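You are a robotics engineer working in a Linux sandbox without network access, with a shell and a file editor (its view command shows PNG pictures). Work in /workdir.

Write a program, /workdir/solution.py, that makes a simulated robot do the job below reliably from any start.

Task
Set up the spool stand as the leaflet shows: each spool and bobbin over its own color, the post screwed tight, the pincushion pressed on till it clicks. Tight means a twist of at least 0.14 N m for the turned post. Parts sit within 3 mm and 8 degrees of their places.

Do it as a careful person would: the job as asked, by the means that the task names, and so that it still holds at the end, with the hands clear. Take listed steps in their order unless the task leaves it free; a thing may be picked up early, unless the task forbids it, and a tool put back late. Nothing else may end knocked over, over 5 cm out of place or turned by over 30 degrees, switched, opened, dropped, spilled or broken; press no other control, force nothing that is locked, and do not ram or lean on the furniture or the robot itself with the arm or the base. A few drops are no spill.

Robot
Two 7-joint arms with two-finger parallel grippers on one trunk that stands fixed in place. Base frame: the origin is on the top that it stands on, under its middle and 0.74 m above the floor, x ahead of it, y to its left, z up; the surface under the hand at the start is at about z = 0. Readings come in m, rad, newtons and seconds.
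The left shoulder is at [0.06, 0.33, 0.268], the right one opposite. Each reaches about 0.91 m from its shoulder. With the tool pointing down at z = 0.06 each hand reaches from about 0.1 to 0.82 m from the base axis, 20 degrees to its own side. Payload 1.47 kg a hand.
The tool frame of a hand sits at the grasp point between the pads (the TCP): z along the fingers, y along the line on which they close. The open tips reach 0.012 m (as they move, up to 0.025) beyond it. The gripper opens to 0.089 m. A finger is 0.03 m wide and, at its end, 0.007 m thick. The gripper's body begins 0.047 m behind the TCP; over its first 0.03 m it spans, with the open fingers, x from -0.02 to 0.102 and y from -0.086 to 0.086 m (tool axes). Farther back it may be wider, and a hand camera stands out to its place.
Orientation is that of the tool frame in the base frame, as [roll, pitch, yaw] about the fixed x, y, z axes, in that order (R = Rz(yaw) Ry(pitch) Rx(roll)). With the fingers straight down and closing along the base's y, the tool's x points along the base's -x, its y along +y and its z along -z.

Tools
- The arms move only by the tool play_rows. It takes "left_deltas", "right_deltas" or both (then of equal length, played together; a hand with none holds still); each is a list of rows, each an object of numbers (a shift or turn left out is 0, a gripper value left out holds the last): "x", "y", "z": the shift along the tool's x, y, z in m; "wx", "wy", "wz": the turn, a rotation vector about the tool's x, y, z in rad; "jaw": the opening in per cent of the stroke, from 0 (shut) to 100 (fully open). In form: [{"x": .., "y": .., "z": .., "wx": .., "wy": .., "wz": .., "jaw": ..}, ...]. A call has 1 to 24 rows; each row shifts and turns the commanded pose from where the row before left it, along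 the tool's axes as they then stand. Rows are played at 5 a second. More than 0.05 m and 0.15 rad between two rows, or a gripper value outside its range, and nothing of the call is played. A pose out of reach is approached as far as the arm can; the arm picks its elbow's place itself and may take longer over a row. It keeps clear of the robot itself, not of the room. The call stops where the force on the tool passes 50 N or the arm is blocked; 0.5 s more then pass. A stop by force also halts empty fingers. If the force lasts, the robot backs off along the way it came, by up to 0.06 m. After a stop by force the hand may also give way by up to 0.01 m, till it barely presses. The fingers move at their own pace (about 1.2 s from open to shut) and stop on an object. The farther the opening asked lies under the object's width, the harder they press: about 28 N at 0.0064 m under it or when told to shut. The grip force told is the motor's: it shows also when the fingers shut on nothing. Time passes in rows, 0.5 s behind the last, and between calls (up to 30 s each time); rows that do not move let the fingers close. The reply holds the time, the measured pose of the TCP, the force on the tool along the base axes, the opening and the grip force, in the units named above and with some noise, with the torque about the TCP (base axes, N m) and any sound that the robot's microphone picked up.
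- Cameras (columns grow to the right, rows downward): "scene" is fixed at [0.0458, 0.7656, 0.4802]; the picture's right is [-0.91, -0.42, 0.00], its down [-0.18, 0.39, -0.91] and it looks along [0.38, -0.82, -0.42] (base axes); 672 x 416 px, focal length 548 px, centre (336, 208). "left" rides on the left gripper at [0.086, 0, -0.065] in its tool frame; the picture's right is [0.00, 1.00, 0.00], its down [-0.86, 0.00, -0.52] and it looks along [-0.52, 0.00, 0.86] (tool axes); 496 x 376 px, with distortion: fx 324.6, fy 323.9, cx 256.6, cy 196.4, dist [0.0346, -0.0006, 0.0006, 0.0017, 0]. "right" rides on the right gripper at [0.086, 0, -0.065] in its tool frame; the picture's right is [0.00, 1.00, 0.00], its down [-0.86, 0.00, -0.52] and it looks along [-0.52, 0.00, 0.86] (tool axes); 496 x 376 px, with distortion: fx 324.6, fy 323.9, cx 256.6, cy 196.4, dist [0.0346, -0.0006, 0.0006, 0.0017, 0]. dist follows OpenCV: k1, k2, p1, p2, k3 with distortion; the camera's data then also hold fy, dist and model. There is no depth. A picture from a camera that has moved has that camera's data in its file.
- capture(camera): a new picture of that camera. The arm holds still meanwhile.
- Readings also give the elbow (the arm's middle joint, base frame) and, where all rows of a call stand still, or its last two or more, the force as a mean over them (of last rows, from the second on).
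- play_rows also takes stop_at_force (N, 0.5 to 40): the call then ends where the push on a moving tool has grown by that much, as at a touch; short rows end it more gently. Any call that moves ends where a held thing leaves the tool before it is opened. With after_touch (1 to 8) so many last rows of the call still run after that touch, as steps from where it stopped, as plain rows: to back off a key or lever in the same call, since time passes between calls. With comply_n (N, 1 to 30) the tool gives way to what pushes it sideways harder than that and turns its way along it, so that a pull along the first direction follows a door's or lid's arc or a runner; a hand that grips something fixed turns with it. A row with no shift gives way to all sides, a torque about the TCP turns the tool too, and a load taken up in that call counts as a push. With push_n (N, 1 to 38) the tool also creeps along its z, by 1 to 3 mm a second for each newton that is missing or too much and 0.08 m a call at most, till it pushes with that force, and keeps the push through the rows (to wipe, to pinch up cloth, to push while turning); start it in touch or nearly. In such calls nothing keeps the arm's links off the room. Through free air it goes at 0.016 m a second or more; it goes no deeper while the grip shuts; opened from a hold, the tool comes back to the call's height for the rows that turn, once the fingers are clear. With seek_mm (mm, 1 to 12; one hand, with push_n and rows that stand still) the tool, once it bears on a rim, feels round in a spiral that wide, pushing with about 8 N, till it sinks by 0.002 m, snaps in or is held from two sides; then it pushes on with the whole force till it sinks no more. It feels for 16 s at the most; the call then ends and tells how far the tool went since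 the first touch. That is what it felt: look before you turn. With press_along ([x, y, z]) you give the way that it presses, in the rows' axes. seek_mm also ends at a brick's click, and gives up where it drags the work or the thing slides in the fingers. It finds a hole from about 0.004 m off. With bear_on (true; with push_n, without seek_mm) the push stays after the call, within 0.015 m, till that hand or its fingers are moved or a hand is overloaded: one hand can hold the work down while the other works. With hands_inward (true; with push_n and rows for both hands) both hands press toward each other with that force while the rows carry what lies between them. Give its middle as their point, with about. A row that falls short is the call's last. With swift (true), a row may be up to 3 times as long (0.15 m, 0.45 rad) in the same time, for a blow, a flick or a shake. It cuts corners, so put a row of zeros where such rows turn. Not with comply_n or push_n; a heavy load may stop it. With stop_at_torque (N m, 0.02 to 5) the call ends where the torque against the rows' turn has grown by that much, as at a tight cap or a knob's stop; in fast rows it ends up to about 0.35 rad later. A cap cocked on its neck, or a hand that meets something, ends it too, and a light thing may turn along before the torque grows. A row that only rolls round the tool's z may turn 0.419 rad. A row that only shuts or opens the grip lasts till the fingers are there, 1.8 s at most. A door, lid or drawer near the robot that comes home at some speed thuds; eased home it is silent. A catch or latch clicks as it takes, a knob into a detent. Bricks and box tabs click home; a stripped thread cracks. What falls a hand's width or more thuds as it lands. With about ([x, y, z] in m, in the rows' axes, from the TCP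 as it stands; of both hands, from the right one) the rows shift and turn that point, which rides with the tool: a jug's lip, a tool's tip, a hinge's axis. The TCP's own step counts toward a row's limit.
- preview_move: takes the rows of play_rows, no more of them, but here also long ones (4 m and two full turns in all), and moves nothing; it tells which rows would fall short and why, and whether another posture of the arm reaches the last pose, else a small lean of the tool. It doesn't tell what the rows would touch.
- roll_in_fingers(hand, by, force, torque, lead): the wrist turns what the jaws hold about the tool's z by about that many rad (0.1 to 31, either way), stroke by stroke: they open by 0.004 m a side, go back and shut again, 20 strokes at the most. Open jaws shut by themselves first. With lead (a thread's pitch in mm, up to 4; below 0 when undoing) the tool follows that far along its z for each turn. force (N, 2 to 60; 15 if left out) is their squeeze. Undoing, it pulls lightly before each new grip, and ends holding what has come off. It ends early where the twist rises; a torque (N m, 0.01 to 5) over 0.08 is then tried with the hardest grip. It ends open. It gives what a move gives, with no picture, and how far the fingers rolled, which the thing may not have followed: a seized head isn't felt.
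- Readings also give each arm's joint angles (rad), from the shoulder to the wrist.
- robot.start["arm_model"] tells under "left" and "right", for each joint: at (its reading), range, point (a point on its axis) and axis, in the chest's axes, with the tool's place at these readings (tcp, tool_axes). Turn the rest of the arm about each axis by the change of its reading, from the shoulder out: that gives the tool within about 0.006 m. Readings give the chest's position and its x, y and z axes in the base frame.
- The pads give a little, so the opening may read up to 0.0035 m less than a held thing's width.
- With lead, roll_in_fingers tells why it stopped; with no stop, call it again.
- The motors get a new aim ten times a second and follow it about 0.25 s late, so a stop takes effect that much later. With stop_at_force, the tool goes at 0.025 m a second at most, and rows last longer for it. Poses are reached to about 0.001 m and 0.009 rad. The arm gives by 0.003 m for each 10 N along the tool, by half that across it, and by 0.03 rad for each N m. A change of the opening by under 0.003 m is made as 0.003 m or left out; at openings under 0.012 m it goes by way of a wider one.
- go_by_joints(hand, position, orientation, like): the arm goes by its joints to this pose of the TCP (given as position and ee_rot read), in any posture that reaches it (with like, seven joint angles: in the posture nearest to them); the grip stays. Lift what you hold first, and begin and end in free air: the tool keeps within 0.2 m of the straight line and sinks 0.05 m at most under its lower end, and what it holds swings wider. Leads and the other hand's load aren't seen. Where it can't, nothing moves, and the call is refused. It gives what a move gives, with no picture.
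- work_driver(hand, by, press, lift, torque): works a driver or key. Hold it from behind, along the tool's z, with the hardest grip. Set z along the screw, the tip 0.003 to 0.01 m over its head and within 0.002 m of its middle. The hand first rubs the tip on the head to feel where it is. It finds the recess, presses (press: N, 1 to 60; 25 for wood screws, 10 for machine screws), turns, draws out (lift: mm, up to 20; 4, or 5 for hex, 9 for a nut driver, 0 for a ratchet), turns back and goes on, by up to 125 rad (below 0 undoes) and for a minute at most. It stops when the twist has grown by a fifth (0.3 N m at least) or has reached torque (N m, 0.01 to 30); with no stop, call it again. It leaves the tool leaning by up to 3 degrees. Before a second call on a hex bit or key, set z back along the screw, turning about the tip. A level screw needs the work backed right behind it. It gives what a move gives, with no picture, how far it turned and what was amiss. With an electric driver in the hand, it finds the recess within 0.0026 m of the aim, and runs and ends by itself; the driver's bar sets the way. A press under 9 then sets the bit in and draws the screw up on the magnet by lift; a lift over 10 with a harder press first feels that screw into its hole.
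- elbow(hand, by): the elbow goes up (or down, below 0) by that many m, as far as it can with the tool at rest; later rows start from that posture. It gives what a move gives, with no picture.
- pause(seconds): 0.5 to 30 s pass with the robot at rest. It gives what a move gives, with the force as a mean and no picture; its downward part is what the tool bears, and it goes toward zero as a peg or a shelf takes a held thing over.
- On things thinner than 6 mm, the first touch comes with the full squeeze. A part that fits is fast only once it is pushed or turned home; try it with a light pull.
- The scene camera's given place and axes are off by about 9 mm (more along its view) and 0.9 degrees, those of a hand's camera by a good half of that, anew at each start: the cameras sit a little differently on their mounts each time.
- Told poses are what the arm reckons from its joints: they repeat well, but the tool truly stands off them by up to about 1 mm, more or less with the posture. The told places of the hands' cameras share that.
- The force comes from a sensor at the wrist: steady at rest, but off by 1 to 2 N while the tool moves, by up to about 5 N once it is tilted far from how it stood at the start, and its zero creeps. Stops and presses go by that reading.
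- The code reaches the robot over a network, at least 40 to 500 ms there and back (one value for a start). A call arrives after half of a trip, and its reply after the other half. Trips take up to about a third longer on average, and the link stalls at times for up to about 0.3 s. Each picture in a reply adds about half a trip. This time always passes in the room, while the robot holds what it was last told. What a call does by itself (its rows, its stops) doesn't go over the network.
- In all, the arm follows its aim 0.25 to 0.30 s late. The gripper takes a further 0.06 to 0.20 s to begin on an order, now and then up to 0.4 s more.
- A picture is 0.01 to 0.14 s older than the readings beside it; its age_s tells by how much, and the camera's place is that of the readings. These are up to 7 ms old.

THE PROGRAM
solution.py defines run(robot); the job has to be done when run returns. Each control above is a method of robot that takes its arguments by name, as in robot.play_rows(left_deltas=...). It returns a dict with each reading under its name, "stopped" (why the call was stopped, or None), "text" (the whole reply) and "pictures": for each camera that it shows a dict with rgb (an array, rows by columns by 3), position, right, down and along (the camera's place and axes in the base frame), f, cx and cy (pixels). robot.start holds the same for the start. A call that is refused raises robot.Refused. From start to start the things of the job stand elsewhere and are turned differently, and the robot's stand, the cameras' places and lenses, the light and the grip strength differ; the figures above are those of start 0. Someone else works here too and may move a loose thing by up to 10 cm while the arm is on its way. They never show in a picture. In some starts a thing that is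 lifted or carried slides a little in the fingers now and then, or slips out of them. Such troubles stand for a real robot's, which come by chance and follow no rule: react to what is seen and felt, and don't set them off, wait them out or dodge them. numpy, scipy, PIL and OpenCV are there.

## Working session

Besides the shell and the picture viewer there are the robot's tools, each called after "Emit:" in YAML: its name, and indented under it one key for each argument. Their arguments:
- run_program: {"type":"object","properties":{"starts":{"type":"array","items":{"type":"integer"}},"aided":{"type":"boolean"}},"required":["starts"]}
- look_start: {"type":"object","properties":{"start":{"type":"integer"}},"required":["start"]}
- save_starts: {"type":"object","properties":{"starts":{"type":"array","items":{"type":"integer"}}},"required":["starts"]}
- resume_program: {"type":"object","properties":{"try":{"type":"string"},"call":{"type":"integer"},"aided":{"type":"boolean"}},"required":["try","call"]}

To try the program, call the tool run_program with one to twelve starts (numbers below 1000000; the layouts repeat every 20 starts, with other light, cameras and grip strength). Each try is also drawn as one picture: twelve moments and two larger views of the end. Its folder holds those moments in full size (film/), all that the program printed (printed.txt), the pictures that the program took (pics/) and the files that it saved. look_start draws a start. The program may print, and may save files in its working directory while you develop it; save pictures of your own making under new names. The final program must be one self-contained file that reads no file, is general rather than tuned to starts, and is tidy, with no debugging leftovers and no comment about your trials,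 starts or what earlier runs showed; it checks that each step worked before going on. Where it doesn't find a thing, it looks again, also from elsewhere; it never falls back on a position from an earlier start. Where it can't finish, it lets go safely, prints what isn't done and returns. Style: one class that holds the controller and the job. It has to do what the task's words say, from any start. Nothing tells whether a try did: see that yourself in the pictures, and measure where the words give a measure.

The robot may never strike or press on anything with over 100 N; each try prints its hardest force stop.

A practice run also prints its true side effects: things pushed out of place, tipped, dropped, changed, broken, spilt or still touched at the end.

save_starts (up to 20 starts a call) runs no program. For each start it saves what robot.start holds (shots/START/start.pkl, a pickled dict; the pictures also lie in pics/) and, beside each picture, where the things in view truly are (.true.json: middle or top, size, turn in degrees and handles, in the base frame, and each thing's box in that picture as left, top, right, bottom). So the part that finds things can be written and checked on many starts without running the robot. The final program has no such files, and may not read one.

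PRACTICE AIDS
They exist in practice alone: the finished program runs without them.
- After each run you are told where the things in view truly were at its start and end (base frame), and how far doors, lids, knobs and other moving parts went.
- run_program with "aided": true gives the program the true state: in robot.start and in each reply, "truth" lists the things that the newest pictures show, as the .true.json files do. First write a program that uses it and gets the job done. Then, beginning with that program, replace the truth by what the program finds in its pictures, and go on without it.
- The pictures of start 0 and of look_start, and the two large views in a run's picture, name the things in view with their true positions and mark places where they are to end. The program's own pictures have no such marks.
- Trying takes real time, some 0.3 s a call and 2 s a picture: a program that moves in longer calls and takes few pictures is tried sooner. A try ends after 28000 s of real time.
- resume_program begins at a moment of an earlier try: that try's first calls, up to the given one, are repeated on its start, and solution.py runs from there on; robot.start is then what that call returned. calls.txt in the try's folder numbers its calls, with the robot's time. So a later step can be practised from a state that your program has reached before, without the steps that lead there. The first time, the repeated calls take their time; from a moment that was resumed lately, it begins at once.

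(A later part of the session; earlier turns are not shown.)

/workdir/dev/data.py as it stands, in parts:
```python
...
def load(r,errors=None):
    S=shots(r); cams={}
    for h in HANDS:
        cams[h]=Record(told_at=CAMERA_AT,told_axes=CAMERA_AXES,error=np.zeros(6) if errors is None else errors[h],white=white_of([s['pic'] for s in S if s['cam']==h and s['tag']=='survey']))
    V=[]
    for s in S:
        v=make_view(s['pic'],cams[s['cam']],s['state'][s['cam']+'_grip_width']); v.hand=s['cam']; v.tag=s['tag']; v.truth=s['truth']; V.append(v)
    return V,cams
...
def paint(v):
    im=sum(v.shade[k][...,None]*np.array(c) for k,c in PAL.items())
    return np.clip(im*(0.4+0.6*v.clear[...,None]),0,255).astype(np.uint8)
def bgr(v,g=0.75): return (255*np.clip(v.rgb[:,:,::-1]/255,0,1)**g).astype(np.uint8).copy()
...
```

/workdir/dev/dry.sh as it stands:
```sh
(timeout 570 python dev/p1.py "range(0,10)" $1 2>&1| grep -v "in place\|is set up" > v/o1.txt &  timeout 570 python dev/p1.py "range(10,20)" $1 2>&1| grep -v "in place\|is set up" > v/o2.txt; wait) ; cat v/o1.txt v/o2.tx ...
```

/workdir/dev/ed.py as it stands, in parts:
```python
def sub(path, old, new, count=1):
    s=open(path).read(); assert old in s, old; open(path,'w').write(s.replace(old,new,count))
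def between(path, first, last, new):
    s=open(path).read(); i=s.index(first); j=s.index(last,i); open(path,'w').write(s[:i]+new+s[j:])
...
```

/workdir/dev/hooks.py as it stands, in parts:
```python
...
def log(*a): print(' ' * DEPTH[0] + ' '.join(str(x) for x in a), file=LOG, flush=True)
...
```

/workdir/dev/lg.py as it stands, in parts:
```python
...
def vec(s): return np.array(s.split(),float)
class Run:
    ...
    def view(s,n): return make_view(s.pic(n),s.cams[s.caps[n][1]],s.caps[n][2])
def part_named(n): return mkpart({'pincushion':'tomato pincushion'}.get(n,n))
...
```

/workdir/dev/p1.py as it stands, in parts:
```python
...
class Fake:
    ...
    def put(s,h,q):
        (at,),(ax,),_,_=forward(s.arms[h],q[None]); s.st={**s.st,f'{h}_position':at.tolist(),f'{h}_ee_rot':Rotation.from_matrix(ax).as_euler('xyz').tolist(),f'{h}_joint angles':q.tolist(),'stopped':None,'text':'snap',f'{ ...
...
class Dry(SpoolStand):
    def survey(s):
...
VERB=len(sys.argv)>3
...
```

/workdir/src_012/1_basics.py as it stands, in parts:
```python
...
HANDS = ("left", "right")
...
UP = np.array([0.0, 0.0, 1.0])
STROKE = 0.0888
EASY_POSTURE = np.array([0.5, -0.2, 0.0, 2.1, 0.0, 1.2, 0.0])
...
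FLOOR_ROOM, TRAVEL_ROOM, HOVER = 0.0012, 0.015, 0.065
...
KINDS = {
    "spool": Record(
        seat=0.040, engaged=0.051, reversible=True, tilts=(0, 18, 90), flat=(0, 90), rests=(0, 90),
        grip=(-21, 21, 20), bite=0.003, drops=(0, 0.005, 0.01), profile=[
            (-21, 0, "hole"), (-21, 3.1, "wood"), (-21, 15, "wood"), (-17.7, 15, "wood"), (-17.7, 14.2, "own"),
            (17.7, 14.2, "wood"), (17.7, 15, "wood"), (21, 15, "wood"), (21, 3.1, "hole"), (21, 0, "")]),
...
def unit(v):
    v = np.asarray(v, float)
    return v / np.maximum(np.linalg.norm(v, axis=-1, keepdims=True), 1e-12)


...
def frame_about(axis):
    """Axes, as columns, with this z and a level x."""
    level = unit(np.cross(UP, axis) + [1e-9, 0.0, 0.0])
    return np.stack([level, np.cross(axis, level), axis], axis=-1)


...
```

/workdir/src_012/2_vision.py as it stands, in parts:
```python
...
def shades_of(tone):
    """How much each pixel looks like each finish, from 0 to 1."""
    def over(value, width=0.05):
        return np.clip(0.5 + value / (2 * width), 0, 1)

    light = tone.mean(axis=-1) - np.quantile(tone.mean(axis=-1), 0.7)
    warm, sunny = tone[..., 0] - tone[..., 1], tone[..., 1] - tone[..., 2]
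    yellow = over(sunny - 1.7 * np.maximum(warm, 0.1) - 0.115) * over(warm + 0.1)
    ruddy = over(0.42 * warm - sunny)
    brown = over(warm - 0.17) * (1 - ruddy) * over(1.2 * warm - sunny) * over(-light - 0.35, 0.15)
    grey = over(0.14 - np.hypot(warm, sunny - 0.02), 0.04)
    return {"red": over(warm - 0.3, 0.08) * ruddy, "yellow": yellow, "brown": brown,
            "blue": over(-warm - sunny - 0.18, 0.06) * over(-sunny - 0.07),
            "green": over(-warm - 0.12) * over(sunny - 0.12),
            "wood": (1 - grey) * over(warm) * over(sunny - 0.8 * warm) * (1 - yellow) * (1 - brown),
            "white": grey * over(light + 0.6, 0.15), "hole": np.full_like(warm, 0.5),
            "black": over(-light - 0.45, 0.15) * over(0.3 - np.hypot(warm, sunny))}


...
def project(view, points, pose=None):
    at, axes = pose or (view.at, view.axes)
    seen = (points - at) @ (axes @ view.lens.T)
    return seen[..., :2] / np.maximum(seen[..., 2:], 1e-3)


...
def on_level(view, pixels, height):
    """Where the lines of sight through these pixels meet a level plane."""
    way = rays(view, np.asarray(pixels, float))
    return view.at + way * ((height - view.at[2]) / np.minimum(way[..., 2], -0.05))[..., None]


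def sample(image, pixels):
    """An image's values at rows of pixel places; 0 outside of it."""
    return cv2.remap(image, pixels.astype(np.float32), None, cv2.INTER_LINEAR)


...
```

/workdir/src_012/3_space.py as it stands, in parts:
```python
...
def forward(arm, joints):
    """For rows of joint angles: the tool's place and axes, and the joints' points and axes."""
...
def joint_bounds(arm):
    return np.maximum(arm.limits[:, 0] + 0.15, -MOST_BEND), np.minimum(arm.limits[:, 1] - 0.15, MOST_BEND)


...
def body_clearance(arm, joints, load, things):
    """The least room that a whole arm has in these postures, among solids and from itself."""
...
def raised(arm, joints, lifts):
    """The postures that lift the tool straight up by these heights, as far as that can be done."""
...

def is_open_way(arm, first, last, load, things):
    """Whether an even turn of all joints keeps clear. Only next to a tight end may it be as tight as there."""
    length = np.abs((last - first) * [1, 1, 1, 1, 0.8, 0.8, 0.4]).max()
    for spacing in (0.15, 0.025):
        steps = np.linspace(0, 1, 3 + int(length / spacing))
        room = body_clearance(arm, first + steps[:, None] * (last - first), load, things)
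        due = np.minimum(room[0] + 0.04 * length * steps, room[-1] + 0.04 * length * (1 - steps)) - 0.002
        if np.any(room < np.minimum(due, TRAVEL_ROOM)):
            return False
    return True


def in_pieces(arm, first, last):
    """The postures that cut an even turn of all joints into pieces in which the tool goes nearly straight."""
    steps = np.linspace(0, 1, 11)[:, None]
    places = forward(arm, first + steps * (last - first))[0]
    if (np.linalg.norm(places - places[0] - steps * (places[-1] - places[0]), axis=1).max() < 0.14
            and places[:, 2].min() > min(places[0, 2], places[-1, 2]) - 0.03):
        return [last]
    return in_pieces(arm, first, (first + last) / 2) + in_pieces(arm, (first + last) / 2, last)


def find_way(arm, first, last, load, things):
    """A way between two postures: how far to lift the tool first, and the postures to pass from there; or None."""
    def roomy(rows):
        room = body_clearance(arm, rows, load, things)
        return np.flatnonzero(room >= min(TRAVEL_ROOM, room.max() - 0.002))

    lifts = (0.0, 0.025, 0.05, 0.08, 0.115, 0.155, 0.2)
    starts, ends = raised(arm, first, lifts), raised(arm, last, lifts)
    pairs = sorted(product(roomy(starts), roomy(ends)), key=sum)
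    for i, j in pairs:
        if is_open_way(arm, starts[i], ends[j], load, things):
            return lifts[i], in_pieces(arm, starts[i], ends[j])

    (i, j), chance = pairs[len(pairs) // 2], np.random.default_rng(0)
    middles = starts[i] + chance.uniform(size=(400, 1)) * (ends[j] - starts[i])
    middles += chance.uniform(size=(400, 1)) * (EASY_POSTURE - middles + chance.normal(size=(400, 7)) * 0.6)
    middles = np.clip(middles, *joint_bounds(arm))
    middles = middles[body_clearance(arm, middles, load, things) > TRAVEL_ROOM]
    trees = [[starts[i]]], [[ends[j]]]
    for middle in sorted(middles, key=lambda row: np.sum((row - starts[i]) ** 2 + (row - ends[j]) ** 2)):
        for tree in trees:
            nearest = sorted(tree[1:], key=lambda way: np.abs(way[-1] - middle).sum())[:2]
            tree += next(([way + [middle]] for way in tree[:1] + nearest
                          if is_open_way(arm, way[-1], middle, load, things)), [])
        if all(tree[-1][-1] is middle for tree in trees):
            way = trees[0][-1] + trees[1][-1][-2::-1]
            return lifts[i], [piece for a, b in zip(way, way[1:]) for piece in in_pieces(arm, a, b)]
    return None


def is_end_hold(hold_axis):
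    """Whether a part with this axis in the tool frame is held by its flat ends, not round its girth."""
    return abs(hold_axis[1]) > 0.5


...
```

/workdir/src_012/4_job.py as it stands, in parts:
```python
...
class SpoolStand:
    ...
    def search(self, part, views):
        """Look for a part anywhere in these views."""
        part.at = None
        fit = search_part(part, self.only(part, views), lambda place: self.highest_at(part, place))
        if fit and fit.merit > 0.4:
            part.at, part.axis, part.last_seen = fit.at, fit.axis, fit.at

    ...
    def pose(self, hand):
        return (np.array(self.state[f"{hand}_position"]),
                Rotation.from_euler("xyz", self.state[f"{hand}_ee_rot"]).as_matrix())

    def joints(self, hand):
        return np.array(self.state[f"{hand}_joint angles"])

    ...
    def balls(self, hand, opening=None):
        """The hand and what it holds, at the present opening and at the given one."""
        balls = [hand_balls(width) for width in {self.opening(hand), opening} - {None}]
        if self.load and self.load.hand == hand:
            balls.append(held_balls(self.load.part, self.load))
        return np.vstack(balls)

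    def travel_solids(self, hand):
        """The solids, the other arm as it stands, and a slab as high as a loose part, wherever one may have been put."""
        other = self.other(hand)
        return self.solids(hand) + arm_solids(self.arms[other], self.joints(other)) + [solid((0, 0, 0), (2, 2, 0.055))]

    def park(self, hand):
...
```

View /workdir/runs/012_start43/film.png

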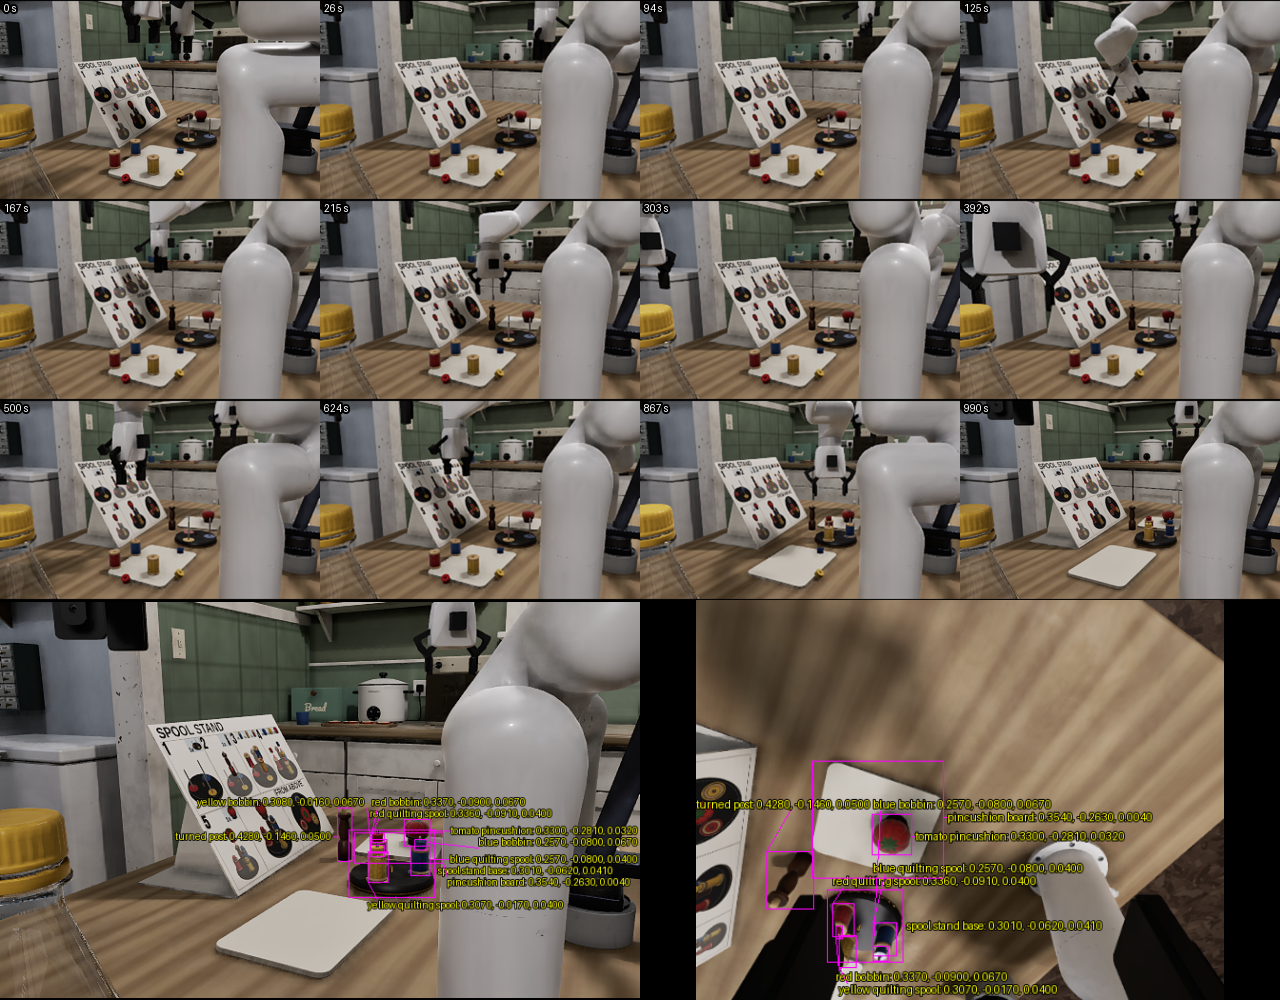

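```bash
cd /workdir && sed -n 1,135p runs/012_start46/log.txt | cut -c1-250 | grep -v "search\|ERR"; tail -5 runs/012_start46/log.txt; cat runs/012_start46/printed.txt | uniq -c | head -20
```

```text
> survey
 #1 t3 go_b r   p[ 329.3 -500.   359.6] w88.7 F[0.1 0.1 0. ] q[-0.34 -0.54 -0.16  2.15 -0.08  1.52 -0.99]   
 #2 t8 go_b l   p[310.3 246.  289.1] w88.7 F[-0.1  0.1  0.1] q[ 0.29 -0.75  0.04  2.49  0.    1.4   1.63]   
 #3 capture left
 #4 t14 go_b l   p[249.9 109.8 281. ] w88.7 F[-0.1  0.   0.1] q[ 0.92 -0.68 -0.03  2.49 -0.06  1.31 -2.23]   
 #5 capture left
 #6 t16 go_b l   p[291.2 190.5 293.7] w88.7 F[-0.2 -0.5 -0.1] q[ 0.55 -0.76 -0.03  2.49  0.03  1.38 -1.05]   
 #7 capture left
 #8 t19 go_b l   p[329.7 460.5 360.4] w88.7 F[ 0.3 -0.2 -0.2] q[-0.25 -0.6  -0.14  2.2  -0.08  1.55 -0.88]   
 #9 t22 go_b r   p[ 311.3 -305.2  288.2] w88.7 F[-0.1  0.   0.1] q[ 0.09 -0.8   0.02  2.52 -0.01  1.42  1.41]   
 #10 capture right
 #11 t28 go_b r   p[ 250.9 -170.5  278.7] w88.7 F[ 0.1  0.1 -0.1] q[ 0.82 -0.86 -0.07  2.58 -0.08  1.38 -2.35]   
 #12 capture right
 #13 t30 go_b r   p[ 289.5 -251.1  291.9] w88.7 F[ 0.   0.  -0.1] q[ 0.39 -0.86 -0.08  2.54 -0.    1.44 -1.23]   
 #14 capture right
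 > calibrate right
  #15 t34 go_b r   p[266.5 -46.8 134.9] w88.7 F[-0.2  0.1  0.1] q[ 0.93 -0.31  0.    2.67  0.04  0.72 -0.4 ]   
  #16 capture right
  #17 t36 go_b r   p[ 345.8 -133.2  147.4] w88.7 F[-0.1 -0.2  0. ] q[ 0.58 -0.18 -0.07  2.46  0.17  1.02  0.68]   
  #18 capture right
  #19 t42 go_b r   p[372.7 -60.5 120.8] w88.7 F[ 0.  -0.2 -0.1] q[ 0.58  0.19  0.03  2.12  0.23  1.16 -2.66]   
  #20 t43 play r 2  p[372.4 -60.9  96. ] w88.7 F[ 0.  -0.2  0. ] q[ 0.57  0.23  0.03  2.14  0.23  1.1  -2.67]   
  #21 capture right
  #22 t50 go_b r   p[415.  -64.6 185.1] w88.7 F[-0.1 -0.1 -0.2] q[ 0.64 -0.04 -0.01  2.22  0.02  0.95  2.19]   
  #23 capture right
  #24 t55 go_b r   p[396.1 -54.3 133.6] w88.7 F[0.1 0.  0.1] q[ 0.62  0.    0.    2.34  0.24  0.79 -1.65]   
  #25 capture right
  base None [328.7 -61.6   0. ] 16.88 [-0.3  0.4] [-3.3  3.2 -2.7 -4.4  3.   0.8]
 > calibrate left
  #26 t59 go_b r   p[ 330.6 -499.1  359.3] w88.7 F[ 0.1  0.  -0.1] q[-0.38 -0.53 -0.13  2.15 -0.06  1.52 -0.49]   
  #27 t62 go_b l   p[365.2 -12.5 136.1] w88.7 F[ 0.2 -0.2 -0.2] q[ 0.69  0.04  0.16  2.29 -0.02  0.74  0.07]   
  #28 capture left
  #29 t64 go_b l   p[254.9 -41.  148.2] w88.7 F[ 0.1 -0.7  0. ] q[ 0.83  0.    0.35  2.28 -0.25  0.97 -1.02]   POSTURE OFF
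  #30 capture left
  #31 t70 go_b l   p[308.7 -96.6 122.5] w88.7 F[-0.5 -0.2  0.4] q[ 1.16  0.37  0.01  1.87 -0.33  1.16  2.39]   
  #32 t71 play l 2  p[309.  -96.8  97.5] w88.7 F[-0.2 -0.1  0.1] q[ 1.16  0.41  0.01  1.88 -0.34  1.1   2.4 ]   
  #33 capture left
  #34 t78 go_b l   p[ 283.4 -138.3  186.1] w88.7 F[ 0.1 -0.2 -0.4] q[ 0.96  0.19  0.18  1.94 -0.06  0.99 -2.49]   
  #35 capture left
  #36 t84 go_b l   p[ 304.9 -122.4  135.5] w88.7 F[-0.1  0.  -0.2] q[ 1.09  0.21  0.04  2.08 -0.24  0.78  1.29]   
  #37 capture left
  base None [328.9 -61.4   0. ] 16.99 [-0.1  0.6] [  1.    0.   -0.7 -11.5  -6.    2.7]
 quilting thread board [330. 160.   0.] 90 0.76 ([0.33, 0.16, 0.004], -90.0)
 pincushion board [ 334. -256.    0.] 0 0.79 ([0.334, -0.256, 0.004], -90.0)
 spool stand leaflet [500.1  56.2   0. ] 6 0.71 ([0.597, 0.066, 0.133], -84.0)
> install post
 > measure right post
  #38 t112 go_b l   p[469.2 206.4 269.6] w88.7 F[ 0.  -0.3 -0.1] q[ 0.37 -0.2  -0.02  2.14 -0.14  1.16  0.7 ]   
  #39 t114 go_b l   p[330.9 459.6 360. ] w88.7 F[ 0.1 -0.2  0.1] q[-0.32 -0.6  -0.09  2.2  -0.05  1.54  0.13]   
  #40 t116 go_b r   p[ 326.2 -281.8  116.9] w88.7 F[-0.2 -0.2 -0.1] q[ 0.19 -0.47 -0.01  2.81 -0.01  0.87 -0.07]   
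  #41 capture right
  #42 t120 go_b r   p[ 312.  -305.5  117.6] w88.7 F[0.1 0.  0. ] q[ 0.04 -0.61  0.01  2.92  0.1   0.85  1.29]   
  #43 capture right
  > check_base
   fit_base [329.3 -61.6   0.3] seen 0.44 matched 0.95
   fit_base [329.3 -61.6   0.3] seen 0.44 matched 0.95
   base True [329.3 -61.6   0.3] 16.73 [0.3 0.4]
  measure_part [ 307.1 -288.    21.7] [-0.79  0.61 -0.02] merit 0.88 share 0.81 seen [1. 1.] matched [0.77 0.85]
 > plan post
  left cost 2.7+0.9 lean 24->68 open 39 hold [28.6  0.   7.2] [ 0.92  0.   -0.38] drop 0 rest [ 296.  -276.    57.5] 0
 > grip left post
  #44 t126 go_b r   p[ 330.3 -500.1  360. ] w88.7 F[ 0.  -0.3  0. ] q[-0.38 -0.54 -0.13  2.15 -0.07  1.52  0.56]   
  #45 t128 play l 1  p[329.9 460.2 359.9] w39.1 F[ 0.1 -0.2 -0.1] q[-0.32 -0.6  -0.09  2.2  -0.05  1.54  0.13]   
  #46 t132 go_b l   p[552.1 161.4 293.9] w39.1 F[0.1 0.2 0.1] q[ 0.34  0.    0.06  1.9  -0.21  1.07 -1.09]   
  #47 t135 go_b l   p[ 326.5 -301.5  130.8] w39.1 F[-0.1 -0.1  0.3] q[ 1.2   0.61  0.02  1.6  -0.39  0.61 -2.3 ]   
  #48 t136 play l 2  p[ 326.6 -301.6  105.2] w39.1 F[ 0.1 -0.2  0.2] q[ 1.2   0.65  0.01  1.61 -0.41  0.56 -2.28]   
  #49 capture left
  fit_outline [ 307.1 -288.    21.6] [-0.79  0.61 -0.02] merit 0.83 share 0.58 seen [1.   1.   0.62] matched [0.76 0.84 0.72]
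  #50 t138 play l 1  p[ 325.1 -302.5   95. ] w39.1 F[ 0.2 -0.1 -0.3] q[ 1.21  0.67  0.    1.61 -0.42  0.55 -2.26]   
  #51 t143 play l 24 {'stop_at_force': 4.0} p[ 325.1 -301.8   47.9] w39.1 F[0.3 0.  0.2] q[ 1.22  0.75 -0.02  1.62 -0.46  0.46 -2.21]   
  #52 t145 play l 4 {'stop_at_force': 4.0} p[ 325.6 -302.    40.1] w39.1 F[0.  0.  0.3] q[ 1.22  0.77 -0.02  1.61 -0.47  0.44 -2.2 ]   
  #53 t146 play l 1  p[ 325.6 -301.9   40.1] w28.4 F[ 0.  -0.1  0.3] q[ 1.22  0.77 -0.02  1.61 -0.47  0.45 -2.2 ]   
 #54 t148 play l 4  p[ 325.4 -302.5  104.8] w28.4 F[ 0.2  0.  -0.4] q[ 1.21  0.65  0.    1.61 -0.41  0.56 -2.28]   
 > set_down left post
  #55 t150 play l 4  p[ 325.2 -301.8  184.1] w28.4 F[-0.1  0.  -0.3] q[ 1.18  0.54  0.05  1.56 -0.37  0.73 -2.34]   
  #56 t155 go_b l   p[502.9 -32.  217.8] w28.4 F[-0.2 -0.4  0. ] q[ 1.08  0.18 -0.19  2.05 -1.08  0.84  0.58]   
  #57 go_by_joints REFUSED it found no way there; nothing moved {'hand': 'left', 'position': [0.2807145668920008, -0.2671749510804168, 0.10880808650307192], 'like': [1.457139516817048, 0.5446691530913146, -0.03535569330779152, 1.9706558138832788, -1.
  #58 t160 play l 24  p[ 419.2 -161.2  170.1] w28.4 F[-0.1  0.  -0.2] q[ 1.27  0.36 -0.12  2.01 -1.49  0.84  1.56]   
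  #59 t166 play l 23  p[ 280.7 -267.3  108.9] w28.4 F[0.2 0.  0. ] q[ 1.01  0.6   0.48  1.99 -2.01  1.07  2.42]   
  #60 t167 play l 2  p[ 280.7 -267.8   84.2] w28.4 F[0.3 0.  0. ] q[ 0.97  0.67  0.53  1.98 -2.07  1.12  2.45]   
  > check_hold left
   #61 capture left
   fit_held [26.2  0.3  8.6] [ 0.92 -0.   -0.38] merit 0.30 share 0.46 seen [0.88] matched [0.29]
  #62 t169 play l 1  p[ 281.1 -267.1   86.8] w28.4 F[ 0.1 -0.1 -0.2] q[ 0.97  0.67  0.53  1.98 -2.06  1.12  2.44]   
  #63 t175 play l 24 {'stop_at_force': 2.5} p[ 282.  -267.4   38.9] w28.4 F[-0.2 -0.2 -0.1] q[ 1.    0.78  0.5   1.94 -2.13  1.16  2.51]   
  #64 t176 play l 4 {'stop_at_force': 2.5} p[ 282.1 -267.7   34.3] w28.4 F[ 0.1 -0.5  0.5] q[ 1.    0.8   0.49  1.93 -2.14  1.16  2.52] stopped in row 4 (left hand): the force on the tool changed by as much as was asked; the commanded pose now lies o
  > release left
   #65 t178 play l 1  p[ 282.1 -267.7   34.2] w52.5 F[ 0.  -0.3  0.3] q[ 1.    0.8   0.49  1.93 -2.14  1.16  2.52]   
   #66 t179 play l 3  p[ 282.  -267.5   48.7] w52.5 F[ 0.  -0.2 -0.1] q[ 0.99  0.76  0.5   1.95 -2.12  1.15  2.5 ]   
   #67 t180 play l 3  p[ 281.8 -267.4   98.7] w52.5 F[ 0.4 -0.1  0.2] q[ 0.96  0.64  0.54  1.99 -2.05  1.11  2.42]   
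 > measure right post
  !! measure RuntimeError("the left arm can't be put out of the way")
 > recover
 > measure right post
  !! measure RuntimeError("the left arm can't be put out of the way")
 > recover
 > measure right post
  !! measure RuntimeError("the left arm can't be put out of the way")
 > recover
 > measure right post
  !! measure RuntimeError("the left arm can't be put out of the way")
 > recover
 > measure right post
  !! measure RuntimeError("the left arm can't be put out of the way")
 > recover
 > measure right post
  !! measure RuntimeError("the left arm can't be put out of the way")
 > recover
> inspect
 !! inspect RuntimeError("the left arm can't be put out of the way")
> withdraw
 > recover
cpu 1628
      8 The post: the left arm can't be put out of the way
      9 The red spool: no place to look from can be reached
      9 The yellow spool: no place to look from can be reached
      9 The blue spool: no place to look from can be reached
      1 Stopping: the left arm can't be put out of the way
      1 While withdrawing: the left arm can't be put out of the way
      1 Not done: post, red spool, yellow spool, blue spool, red bobbin, yellow bobbin, blue bobbin, pincushion.
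```

```bash
cd /workdir && cat > dev/s1.py <<'EOF'
exec(open('dev/lg.py').read())
R=Run(sys.argv[1]); ns=eval(sys.argv[2]); V=[R.view(n) for n in ns]
cv2.imwrite('v/a.png',np.vstack([np.hstack([bgr(v,0.6) for v in V]),np.hstack([paint(v) for v in V])]))
EOF
python dev/s1.py runs/012_start43 "[67,69,83]"
```

```text
(no output)
```

View /workdir/v/a.png

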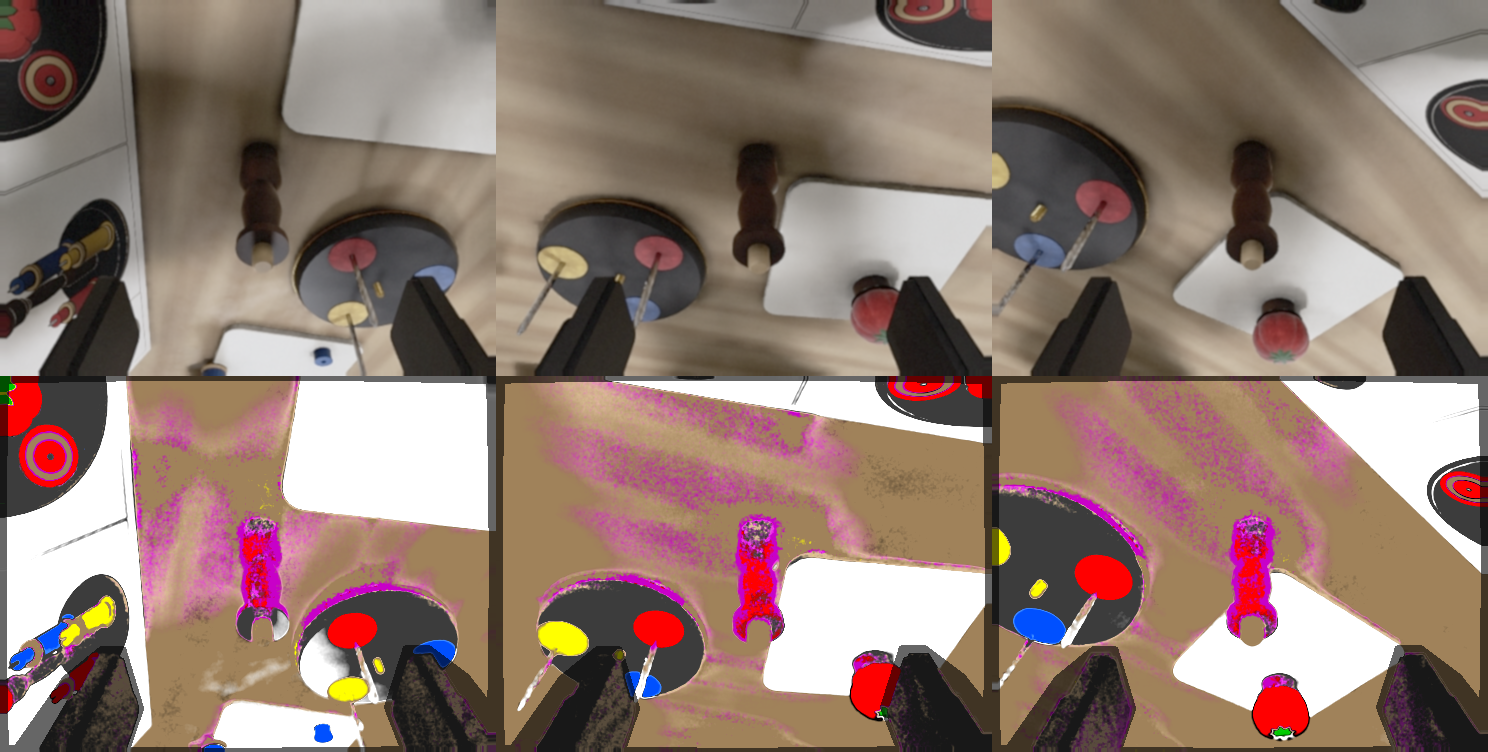

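```bash
cd /workdir && cat > dev/k1.py <<'EOF'
# collect labelled pixels from the measure / grip views of logged runs
exec(open('dev/lg.py').read())
out=[]
for r in sorted(glob.glob(sys.argv[1])):
    R=Run(r); caps=[]
    for i,l in enumerate(R.lines):
        m=re.search(r'#(\d+) capture',l)
        if m: caps.append(int(m.group(1)))
        m=re.search(r'> measure \w+ (.*)$',l)
        if m: name=m.group(1); caps=[]
        m=re.search(r'measure_part \[([^\]]*)\] \[([^\]]*)\] merit ([\d.]+)',l)
        if m and float(m.group(3))>0.4:
            p=part_named(name); at=vec(m.group(1))/1e3; ax=unit(vec(m.group(2))); sh=KINDS[p.kind].fine; F=frame_about(ax)
            for n in caps[:3]:
                v=R.view(n); pts=at+sh.faces@F.T; nr=unit(sh.area@F.T); px=project(v,pts)
                ok=(np.sum(nr*unit(v.at-pts),1)>0.5)&(sample(v.clear,px[None])[0]>0.9)
                tone=np.log(v.rgb+8); ref=np.quantile(tone.mean(-1),0.7)
                for fin in set(sh.finish)-{'hole'}:
                    k=np.flatnonzero(ok&(sh.finish==fin))
                    if len(k)>10:
                        k=np.random.default_rng(0).choice(k,min(len(k),150),replace=False)
                        out.append((r,n,p.kind,p.colour if fin=='own' else fin,sample(tone,px[k][None])[0],ref))
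                w=np.random.default_rng(0).uniform([20,20],[470,280],size=(400,2)); T=sample(tone,w[None])[0]
                lev=on_level(v,w,0.0); free=(sample(v.clear,w[None])[0]>0.9)&(sample(v.shade['wood']+v.shade['brown'],w[None])[0]>0.5)&(np.linalg.norm((lev-at)[:,:2],axis=1)>0.1)
                out.append((r,n,'table','table',T[free],ref))
pickle.dump(out,open('v/pix.pkl','wb')); print(len(out))
EOF
time python dev/k1.py 'runs/01[12]*'
cat > dev/k2.py <<'EOF'
import pickle,numpy as np,cv2
out=pickle.load(open('v/pix.pkl','rb'))
COL={('post','brown'):(200,0,200),('cushion','brown'):(255,120,255),('spool','red'):(0,0,255),('bobbin','red'):(0,80,255),('cushion','red'):(80,80,180),('table','table'):(90,160,160)}
ims=[np.zeros((500,500,3),np.uint8) for _ in range(3)]
P=[]
for r,n,k,f,T,ref in out:
    if (k,f) in COL:
        for t in T[:40]: P.append((COL[k,f],t[0]-t[1],t[1]-t[2],t.mean()-ref,t[0]-ref))
np.random.shuffle(P)
for c,w,s,l,lr in P:
    cv2.circle(ims[0],(int(w*350+50),int(350-s*500)),0,c,-1)
    cv2.circle(ims[1],(int(w*350+50),int(100-l*170)),0,c,-1)
    cv2.circle(ims[2],(int((0.42*w-s)*600+250),int(100-lr*170)),0,c,-1)
for x in np.arange(0,1.3,.2): cv2.putText(ims[0],'%.1f'%x,(int(x*350+45),495),0,.35,(255,255,255)); cv2.putText(ims[1],'%.1f'%x,(int(x*350+45),495),0,.35,(255,255,255))
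for y in np.arange(-.2,.7,.1): cv2.putText(ims[0],'%.1f'%y,(0,int(350-y*500)),0,.35,(255,255,255))
for y in np.arange(-2.2,.6,.2):
    for im in ims[1:]: cv2.putText(im,'%.1f'%y,(0,int(100-y*170)),0,.35,(255,255,255))
for x in np.arange(-.3,.41,.1): cv2.putText(ims[2],'%.1f'%x,(int(x*600+240),495),0,.35,(255,255,255))
cv2.imwrite('v/a.png',np.hstack(ims))
EOF
python dev/k2.py
```

```text
1086
real	0m14.828s
user	0m15.028s
sys	0m0.546s
```

View /workdir/v/a.png

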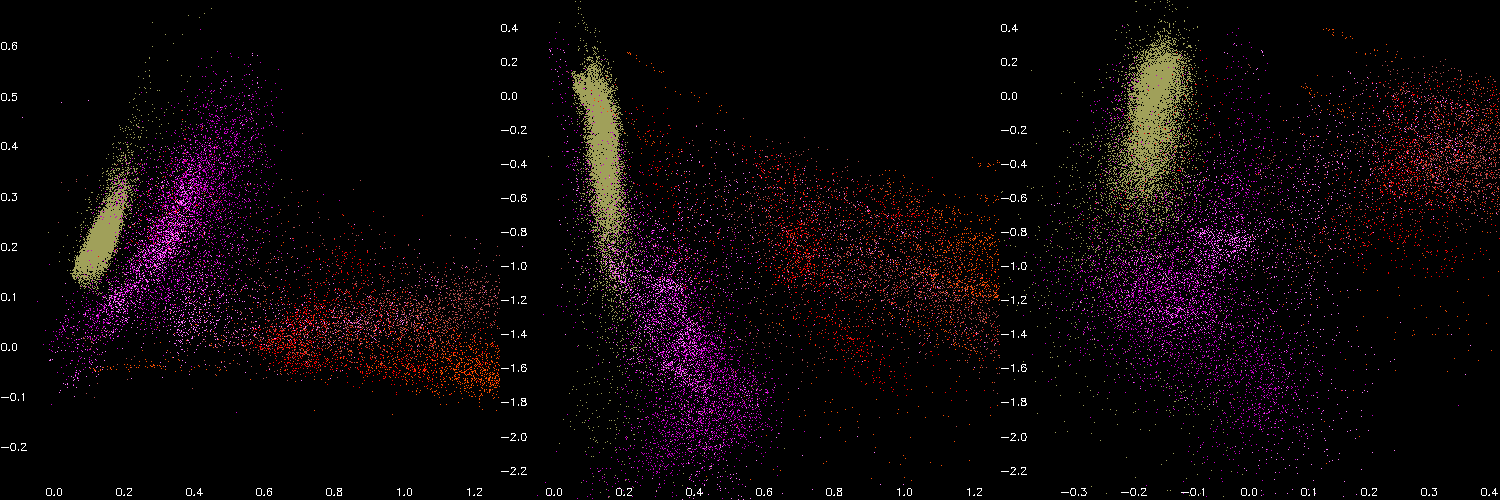

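```bash
cd /workdir && cat > dev/k3.py <<'EOF'
import pickle,numpy as np
from scipy.optimize import minimize
out=pickle.load(open('v/pix.pkl','rb'))
def over(v,w=0.05): return np.clip(0.5+v/(2*w),0,1)
def old(w,s,l):
    ruddy=over(0.42*w-s); return over(w-0.3,0.08)*ruddy, over(w-0.17)*(1-ruddy)*over(1.2*w-s)*over(-l-0.35,0.15)
def new(p):
    def f(w,s,l):
        red=over(w-s-p[0]+p[1]*l,0.06)*over(w-0.25,0.08)*over(0.42*w-s)
        return red, over(w-p[2])*(1-red)*over(p[3]*w-s)*over(-l-p[4],0.15)
    return f
G={}
for r,n,k,f,T,ref in out:
    if len(T)>10: G.setdefault((k,f),[]).append((T[:,0]-T[:,1],T[:,1]-T[:,2],T.mean(1)-ref))
def rep(f):
    for key in [('post','brown'),('cushion','brown'),('spool','red'),('bobbin','red'),('cushion','red'),('table','table'),('spool','wood'),('post','wood')]:
        a=np.array([[x.mean() for x in f(*g)] for g in G[key]])
        print('  ',key,len(a),'red q0/5/50/95/100',np.round(np.quantile(a[:,0],[0,.05,.5,.95,1]),2),'brown',np.round(np.quantile(a[:,1],[0,.05,.5,.95,1]),2))
print('old'); rep(old)
for p in ([0.15,0.18,0.12,1.25,0.6],[0.1,0.22,0.1,1.3,0.7],[0.05,0.25,0.12,1.3,0.55]): print(p); rep(new(p))
EOF
python dev/k3.py
```

```text
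old
   ('post', 'brown') 104 red q0/5/50/95/100 [0.   0.   0.03 0.36 0.43] brown [0.26 0.33 0.75 0.91 0.94]
   ('cushion', 'brown') 64 red q0/5/50/95/100 [0.   0.01 0.15 0.97 0.99] brown [0.   0.   0.59 0.91 0.93]
   ('spool', 'red') 39 red q0/5/50/95/100 [0.62 0.76 0.88 0.9  0.91] brown [0.   0.02 0.08 0.2  0.31]
   ('bobbin', 'red') 34 red q0/5/50/95/100 [0.4  0.89 1.   1.   1.  ] brown [0.   0.   0.   0.01 0.04]
   ('cushion', 'red') 64 red q0/5/50/95/100 [0.88 0.92 0.96 1.   1.  ] brown [0.   0.   0.02 0.07 0.09]
   ('table', 'table') 387 red q0/5/50/95/100 [0.   0.   0.   0.   0.02] brown [0.   0.   0.02 0.1  0.32]
   ('spool', 'wood') 117 red q0/5/50/95/100 [0.   0.   0.   0.11 0.22] brown [0.   0.   0.01 0.04 0.09]
   ('post', 'wood') 100 red q0/5/50/95/100 [0.   0.   0.   0.01 0.43] brown [0.   0.   0.   0.64 0.97]
[0.15, 0.18, 0.12, 1.25, 0.6]
   ('post', 'brown') 104 red q0/5/50/95/100 [0.   0.   0.   0.01 0.02] brown [0.53 0.71 0.84 0.97 0.99]
   ('cushion', 'brown') 64 red q0/5/50/95/100 [0.   0.   0.1  0.87 0.94] brown [0.04 0.1  0.76 0.98 0.98]
   ('spool', 'red') 39 red q0/5/50/95/100 [0.62 0.76 0.88 0.9  0.9 ] brown [0.   0.   0.06 0.14 0.16]
   ('bobbin', 'red') 34 red q0/5/50/95/100 [0.54 0.9  0.99 1.   1.  ] brown [0.   0.   0.01 0.07 0.09]
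   ('cushion', 'red') 64 red q0/5/50/95/100 [0.8  0.84 0.95 1.   1.  ] brown [0.   0.   0.03 0.15 0.18]
   ('table', 'table') 387 red q0/5/50/95/100 [0.   0.   0.   0.   0.02] brown [0.   0.   0.02 0.11 0.32]
   ('spool', 'wood') 117 red q0/5/50/95/100 [0.   0.   0.   0.11 0.22] brown [0.   0.   0.   0.04 0.1 ]
   ('post', 'wood') 100 red q0/5/50/95/100 [0.   0.   0.   0.   0.04] brown [0.   0.   0.   0.74 1.  ]
[0.1, 0.22, 0.1, 1.3, 0.7]
   ('post', 'brown') 104 red q0/5/50/95/100 [0.   0.   0.   0.01 0.01] brown [0.54 0.7  0.84 0.96 0.99]
   ('cushion', 'brown') 64 red q0/5/50/95/100 [0.   0.   0.09 0.87 0.95] brown [0.04 0.1  0.7  0.98 0.98]
   ('spool', 'red') 39 red q0/5/50/95/100 [0.62 0.76 0.88 0.9  0.9 ] brown [0.   0.   0.03 0.13 0.16]
   ('bobbin', 'red') 34 red q0/5/50/95/100 [0.54 0.89 1.   1.   1.  ] brown [0.   0.   0.   0.07 0.1 ]
   ('cushion', 'red') 64 red q0/5/50/95/100 [0.8  0.84 0.95 1.   1.  ] brown [0.   0.   0.03 0.15 0.18]
   ('table', 'table') 387 red q0/5/50/95/100 [0.   0.   0.   0.   0.02] brown [0.   0.   0.02 0.11 0.3 ]
   ('spool', 'wood') 117 red q0/5/50/95/100 [0.   0.   0.   0.11 0.22] brown [0.   0.   0.   0.04 0.11]
   ('post', 'wood') 100 red q0/5/50/95/100 [0.   0.   0.   0.   0.02] brown [0.   0.   0.   0.67 1.  ]
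[0.05, 0.25, 0.12, 1.3, 0.55]
   ('post', 'brown') 104 red q0/5/50/95/100 [0.   0.   0.   0.01 0.02] brown [0.55 0.73 0.86 0.97 0.99]
   ('cushion', 'brown') 64 red q0/5/50/95/100 [0.   0.   0.1  0.87 0.96] brown [0.04 0.09 0.76 0.98 0.98]
   ('spool', 'red') 39 red q0/5/50/95/100 [0.62 0.76 0.88 0.9  0.9 ] brown [0.   0.   0.06 0.16 0.2 ]
   ('bobbin', 'red') 34 red q0/5/50/95/100 [0.54 0.9  1.   1.   1.  ] brown [0.   0.   0.   0.07 0.1 ]
   ('cushion', 'red') 64 red q0/5/50/95/100 [0.8  0.85 0.95 1.   1.  ] brown [0.   0.   0.03 0.14 0.18]
   ('table', 'table') 387 red q0/5/50/95/100 [0.   0.   0.   0.   0.02] brown [0.   0.   0.03 0.16 0.37]
   ('spool', 'wood') 117 red q0/5/50/95/100 [0.   0.   0.   0.11 0.22] brown [0.   0.   0.01 0.05 0.15]
   ('post', 'wood') 100 red q0/5/50/95/100 [0.   0.   0.   0.   0.02] brown [0.   0.   0.   0.76 1.  ]
```

```bash
cd /workdir && cat > dev/w1.py <<'EOF'
src=open('dev/p1.py').read(); exec(src[:src.index('TRIES=5')]); VERB=1
r=Fake(6); d=Dry(r); d.layout=6; d.seed=1; d.survey(); d.base.yaw=np.radians(16.8)
r.put('right',np.array([-0.38,-0.54,-0.13,2.15,-0.07,1.52,0.56])); r.put('left',np.array([0.96,0.64,0.54,1.99,-2.05,1.11,2.42])); r.st['left_grip_width']=0.0525; d.state=r.st; d.parking['right']=d.joints('right'); d.parked={'right'}
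d.aims={h:d.pose(h) for h in HANDS}; d.parts[0].at=np.array([.296,-.276,.0575]); d.parts[0].axis=UP
print(d.pose('left')[0]); arm=d.arms['left']; T=d.travel_solids('left'); B=d.balls('left',STROKE)
Q=raised(arm,d.joints('left'),(0.0, 0.025, 0.05, 0.08, 0.115, 0.155, 0.2)); print(np.round(Q,2))
for t in T:
    c=body_clearance(arm,Q,B,[t])
    if c.min()<0.025: print(np.round(t.at,2),np.round(t.half,2),np.round(c*1e3))
print(np.round(forward(arm,Q[:1])[2][0],3))
t=time.time()
try: d.park('left')
except Exception as e: print(e)
print(time.time()-t)
EOF
python dev/w1.py
```

```text
[ 0.27904164 -0.26782857  0.09754886]
[[ 0.96  0.64  0.54  1.99 -2.05  1.11  2.42]
 [ 0.94  0.58  0.56  2.   -2.01  1.08  2.38]
 [ 0.92  0.52  0.57  2.01 -1.97  1.06  2.34]
 [ 0.9   0.46  0.59  2.01 -1.91  1.03  2.28]
 [ 0.88  0.38  0.61  2.01 -1.84  0.99  2.21]
 [ 0.86  0.31  0.63  2.   -1.76  0.95  2.12]
 [ 0.83  0.23  0.65  1.97 -1.66  0.91  2.  ]]
[-0.01 -0.3   0.39] [0.08 0.15] [ 12.   8.  -2. -10. -19. -22. -13.]
[ 0.3  -0.28  0.06] [0.01 0.05] [10. 10. 20. 30. 30. 30. 30.]
[-0.01 -0.3   0.39] [0.08 0.15] [ 12.   8.  -2. -10. -19. -22. -13.]
[0. 0. 0.] [2.   2.   0.06] [20. 30. 30. 30. 30. 30. 30.]
[[ 0.06   0.33   0.268]
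 [ 0.06   0.33   0.268]
 [ 0.16   0.186  0.503]
 [ 0.159  0.141  0.476]
 [ 0.126 -0.121  0.245]
 [ 0.126 -0.121  0.245]
 [ 0.159 -0.198  0.155]]
the left arm can't be put out of the way
28.95511221885681
```

```bash
cd /workdir && cat > /tmp/e.py <<'EOF'
exec(open('dev/ed.py').read())
sub(V,'''    ruddy = over(0.42 * warm - sunny)
    brown = over(warm - 0.17) * (1 - ruddy) * over(1.2 * warm - sunny) * over(-light - 0.35, 0.15)
''','''    red = over(warm - 0.25, 0.08) * over(0.42 * warm - sunny) * over(warm - sunny + 0.22 * light - 0.1, 0.06)
    brown = over(warm - 0.1) * (1 - red) * over(1.3 * warm - sunny) * over(-light - 0.65, 0.15)
''')
sub(V,'''{"red": over(warm - 0.3, 0.08) * ruddy, "yellow"''','''{"red": red, "yellow"''')
between(S,'def is_open_way(','def in_pieces(','''def sweep(first, last, spacing):
    """Postures along an even turn of all joints, about `spacing` rad apart, and how far along each lies."""
    length = np.abs((last - first) * [1, 1, 1, 1, 0.8, 0.8, 0.4]).max()
    steps = np.linspace(0, 1, 3 + int(length / spacing))
    return first + steps[:, None] * (last - first), steps * length


def is_open_way(arm, first, last, load, things):
    """Whether an even turn of all joints keeps clear. Only next to a tight end may it be as tight as there."""
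    for spacing in (0.15, 0.025):
        rows, along = sweep(first, last, spacing)
        room = body_clearance(arm, rows, load, things)
        due = np.minimum(room[0] + 0.04 * along, room[-1] + 0.04 * along[::-1]) - 0.002
        if np.any(room < np.minimum(due, TRAVEL_ROOM)):
            return False
    return True


def branch_out(arm, tree, toward, load, things):
    """Lengthen the nearest of a tree's ways toward a posture while the room lasts. Tells whether it got there."""
    way = min(tree, key=lambda way: np.sum((way[-1] - toward) ** 2))
    rows, _ = sweep(way[-1], toward, 0.03)
    least, count = min(body_clearance(arm, rows[:1], load, things)[0] - 0.0003, TRAVEL_ROOM), 0
    while count < len(rows):
        blocked = np.flatnonzero(body_clearance(arm, rows[count:count + 16], load, things) < least)
        if blocked.size:
            tree += [way + [rows[count + blocked[0] - 3]]] if count + blocked[0] > 4 else []
            return False
        count += 16
    tree.append(way + [toward])
    return True


def roundabout_way(arm, first, last, load, things):
    """The postures of a way round what is between two postures, from random trees grown at both; or None."""
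    chance, trees = np.random.default_rng(), ([[first]], [[last]])
    for step in range(600):
        grown, other = trees[step % 2], trees[1 - step % 2]
        near = grown[chance.integers(len(grown))][-1]
        aim = near + chance.uniform() * (EASY_POSTURE - near + chance.normal(size=7) * 0.8)
        size = len(grown)
        branch_out(arm, grown, np.clip(aim, *joint_bounds(arm)), load, things)
        if len(grown) > size and branch_out(arm, other, grown[-1][-1], load, things):
            way, short = trees[0][-1] + trees[1][-1][-2::-1], [0]
            while short[-1] < len(way) - 1:
                short.append(next((k for k in range(len(way) - 1, short[-1] + 1, -1)
                                   if is_open_way(arm, way[short[-1]], way[k], load, things)), short[-1] + 1))
            return [way[k] for k in short]
    return None


''')
between(S,'    (i, j), chance = pairs[len(pairs) // 2]','def is_end_hold','''    i, j = pairs[len(pairs) // 2]
    way = roundabout_way(arm, starts[i], ends[j], load, things)
    return way and (lifts[i], [piece for a, b in zip(way, way[1:]) for piece in in_pieces(arm, a, b)])


''')
EOF
cat dev/ed.py; python /tmp/e.py; grep -n "^def " src/3_space.py | sed -n 20,34p
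cat >> dev/w1.py <<'EOF'
print(d.pose('left')[0],r.n)
for k in range(6):
    t=time.time(); w=find_way(arm,np.array([0.96,0.64,0.54,1.99,-2.05,1.11,2.42]),d.joints('left'),B,T); print('%.1f'%(time.time()-t),w and [np.round(forward(arm,q[None])[0][0],2).tolist() for q in w[1]])
EOF
python dev/w1.py | tail -9
```

```text
def sub(path, old, new, count=1):
    s=open(path).read(); assert old in s, old; open(path,'w').write(s.replace(old,new,count))
def between(path, first, last, new):
    s=open(path).read(); i=s.index(first); j=s.index(last,i); open(path,'w').write(s[:i]+new+s[j:])
B,V,S,J='src/1_basics.py','src/2_vision.py','src/3_space.py','src/4_job.py'
170:def raised(arm, joints, lifts):
182:def sweep(first, last, spacing):
189:def is_open_way(arm, first, last, load, things):
200:def branch_out(arm, tree, toward, load, things):
215:def roundabout_way(arm, first, last, load, things):
233:def in_pieces(arm, first, last):
243:def find_way(arm, first, last, load, things):
261:def is_end_hold(hold_axis):
266:def across(hold_axis):
271:def held_width(kind, hold_axis):
275:def tool_poses(hold_at, hold_axis, at, axis, sideways):
286:def rate_holds(part, tilt, straight):
321:def end_holds(part):
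329:def column_room(balls, places, axes, rise, things):
336:def grasp_options(arm, part, holds, spare, things):
 [ 0.159 -0.198  0.155]]
8.229563474655151
[0.33 0.46 0.36] 9
1.5 [[0.25, -0.24, 0.1], [0.24, -0.03, 0.25], [0.33, 0.46, 0.48]]
7.1 None
4.8 [[0.21, -0.19, 0.11], [0.51, 0.23, 0.32], [0.33, 0.46, 0.48]]
7.4 None
7.3 None
7.1 [[0.25, -0.24, 0.09], [0.27, 0.19, 0.27], [0.33, 0.46, 0.48]]
```

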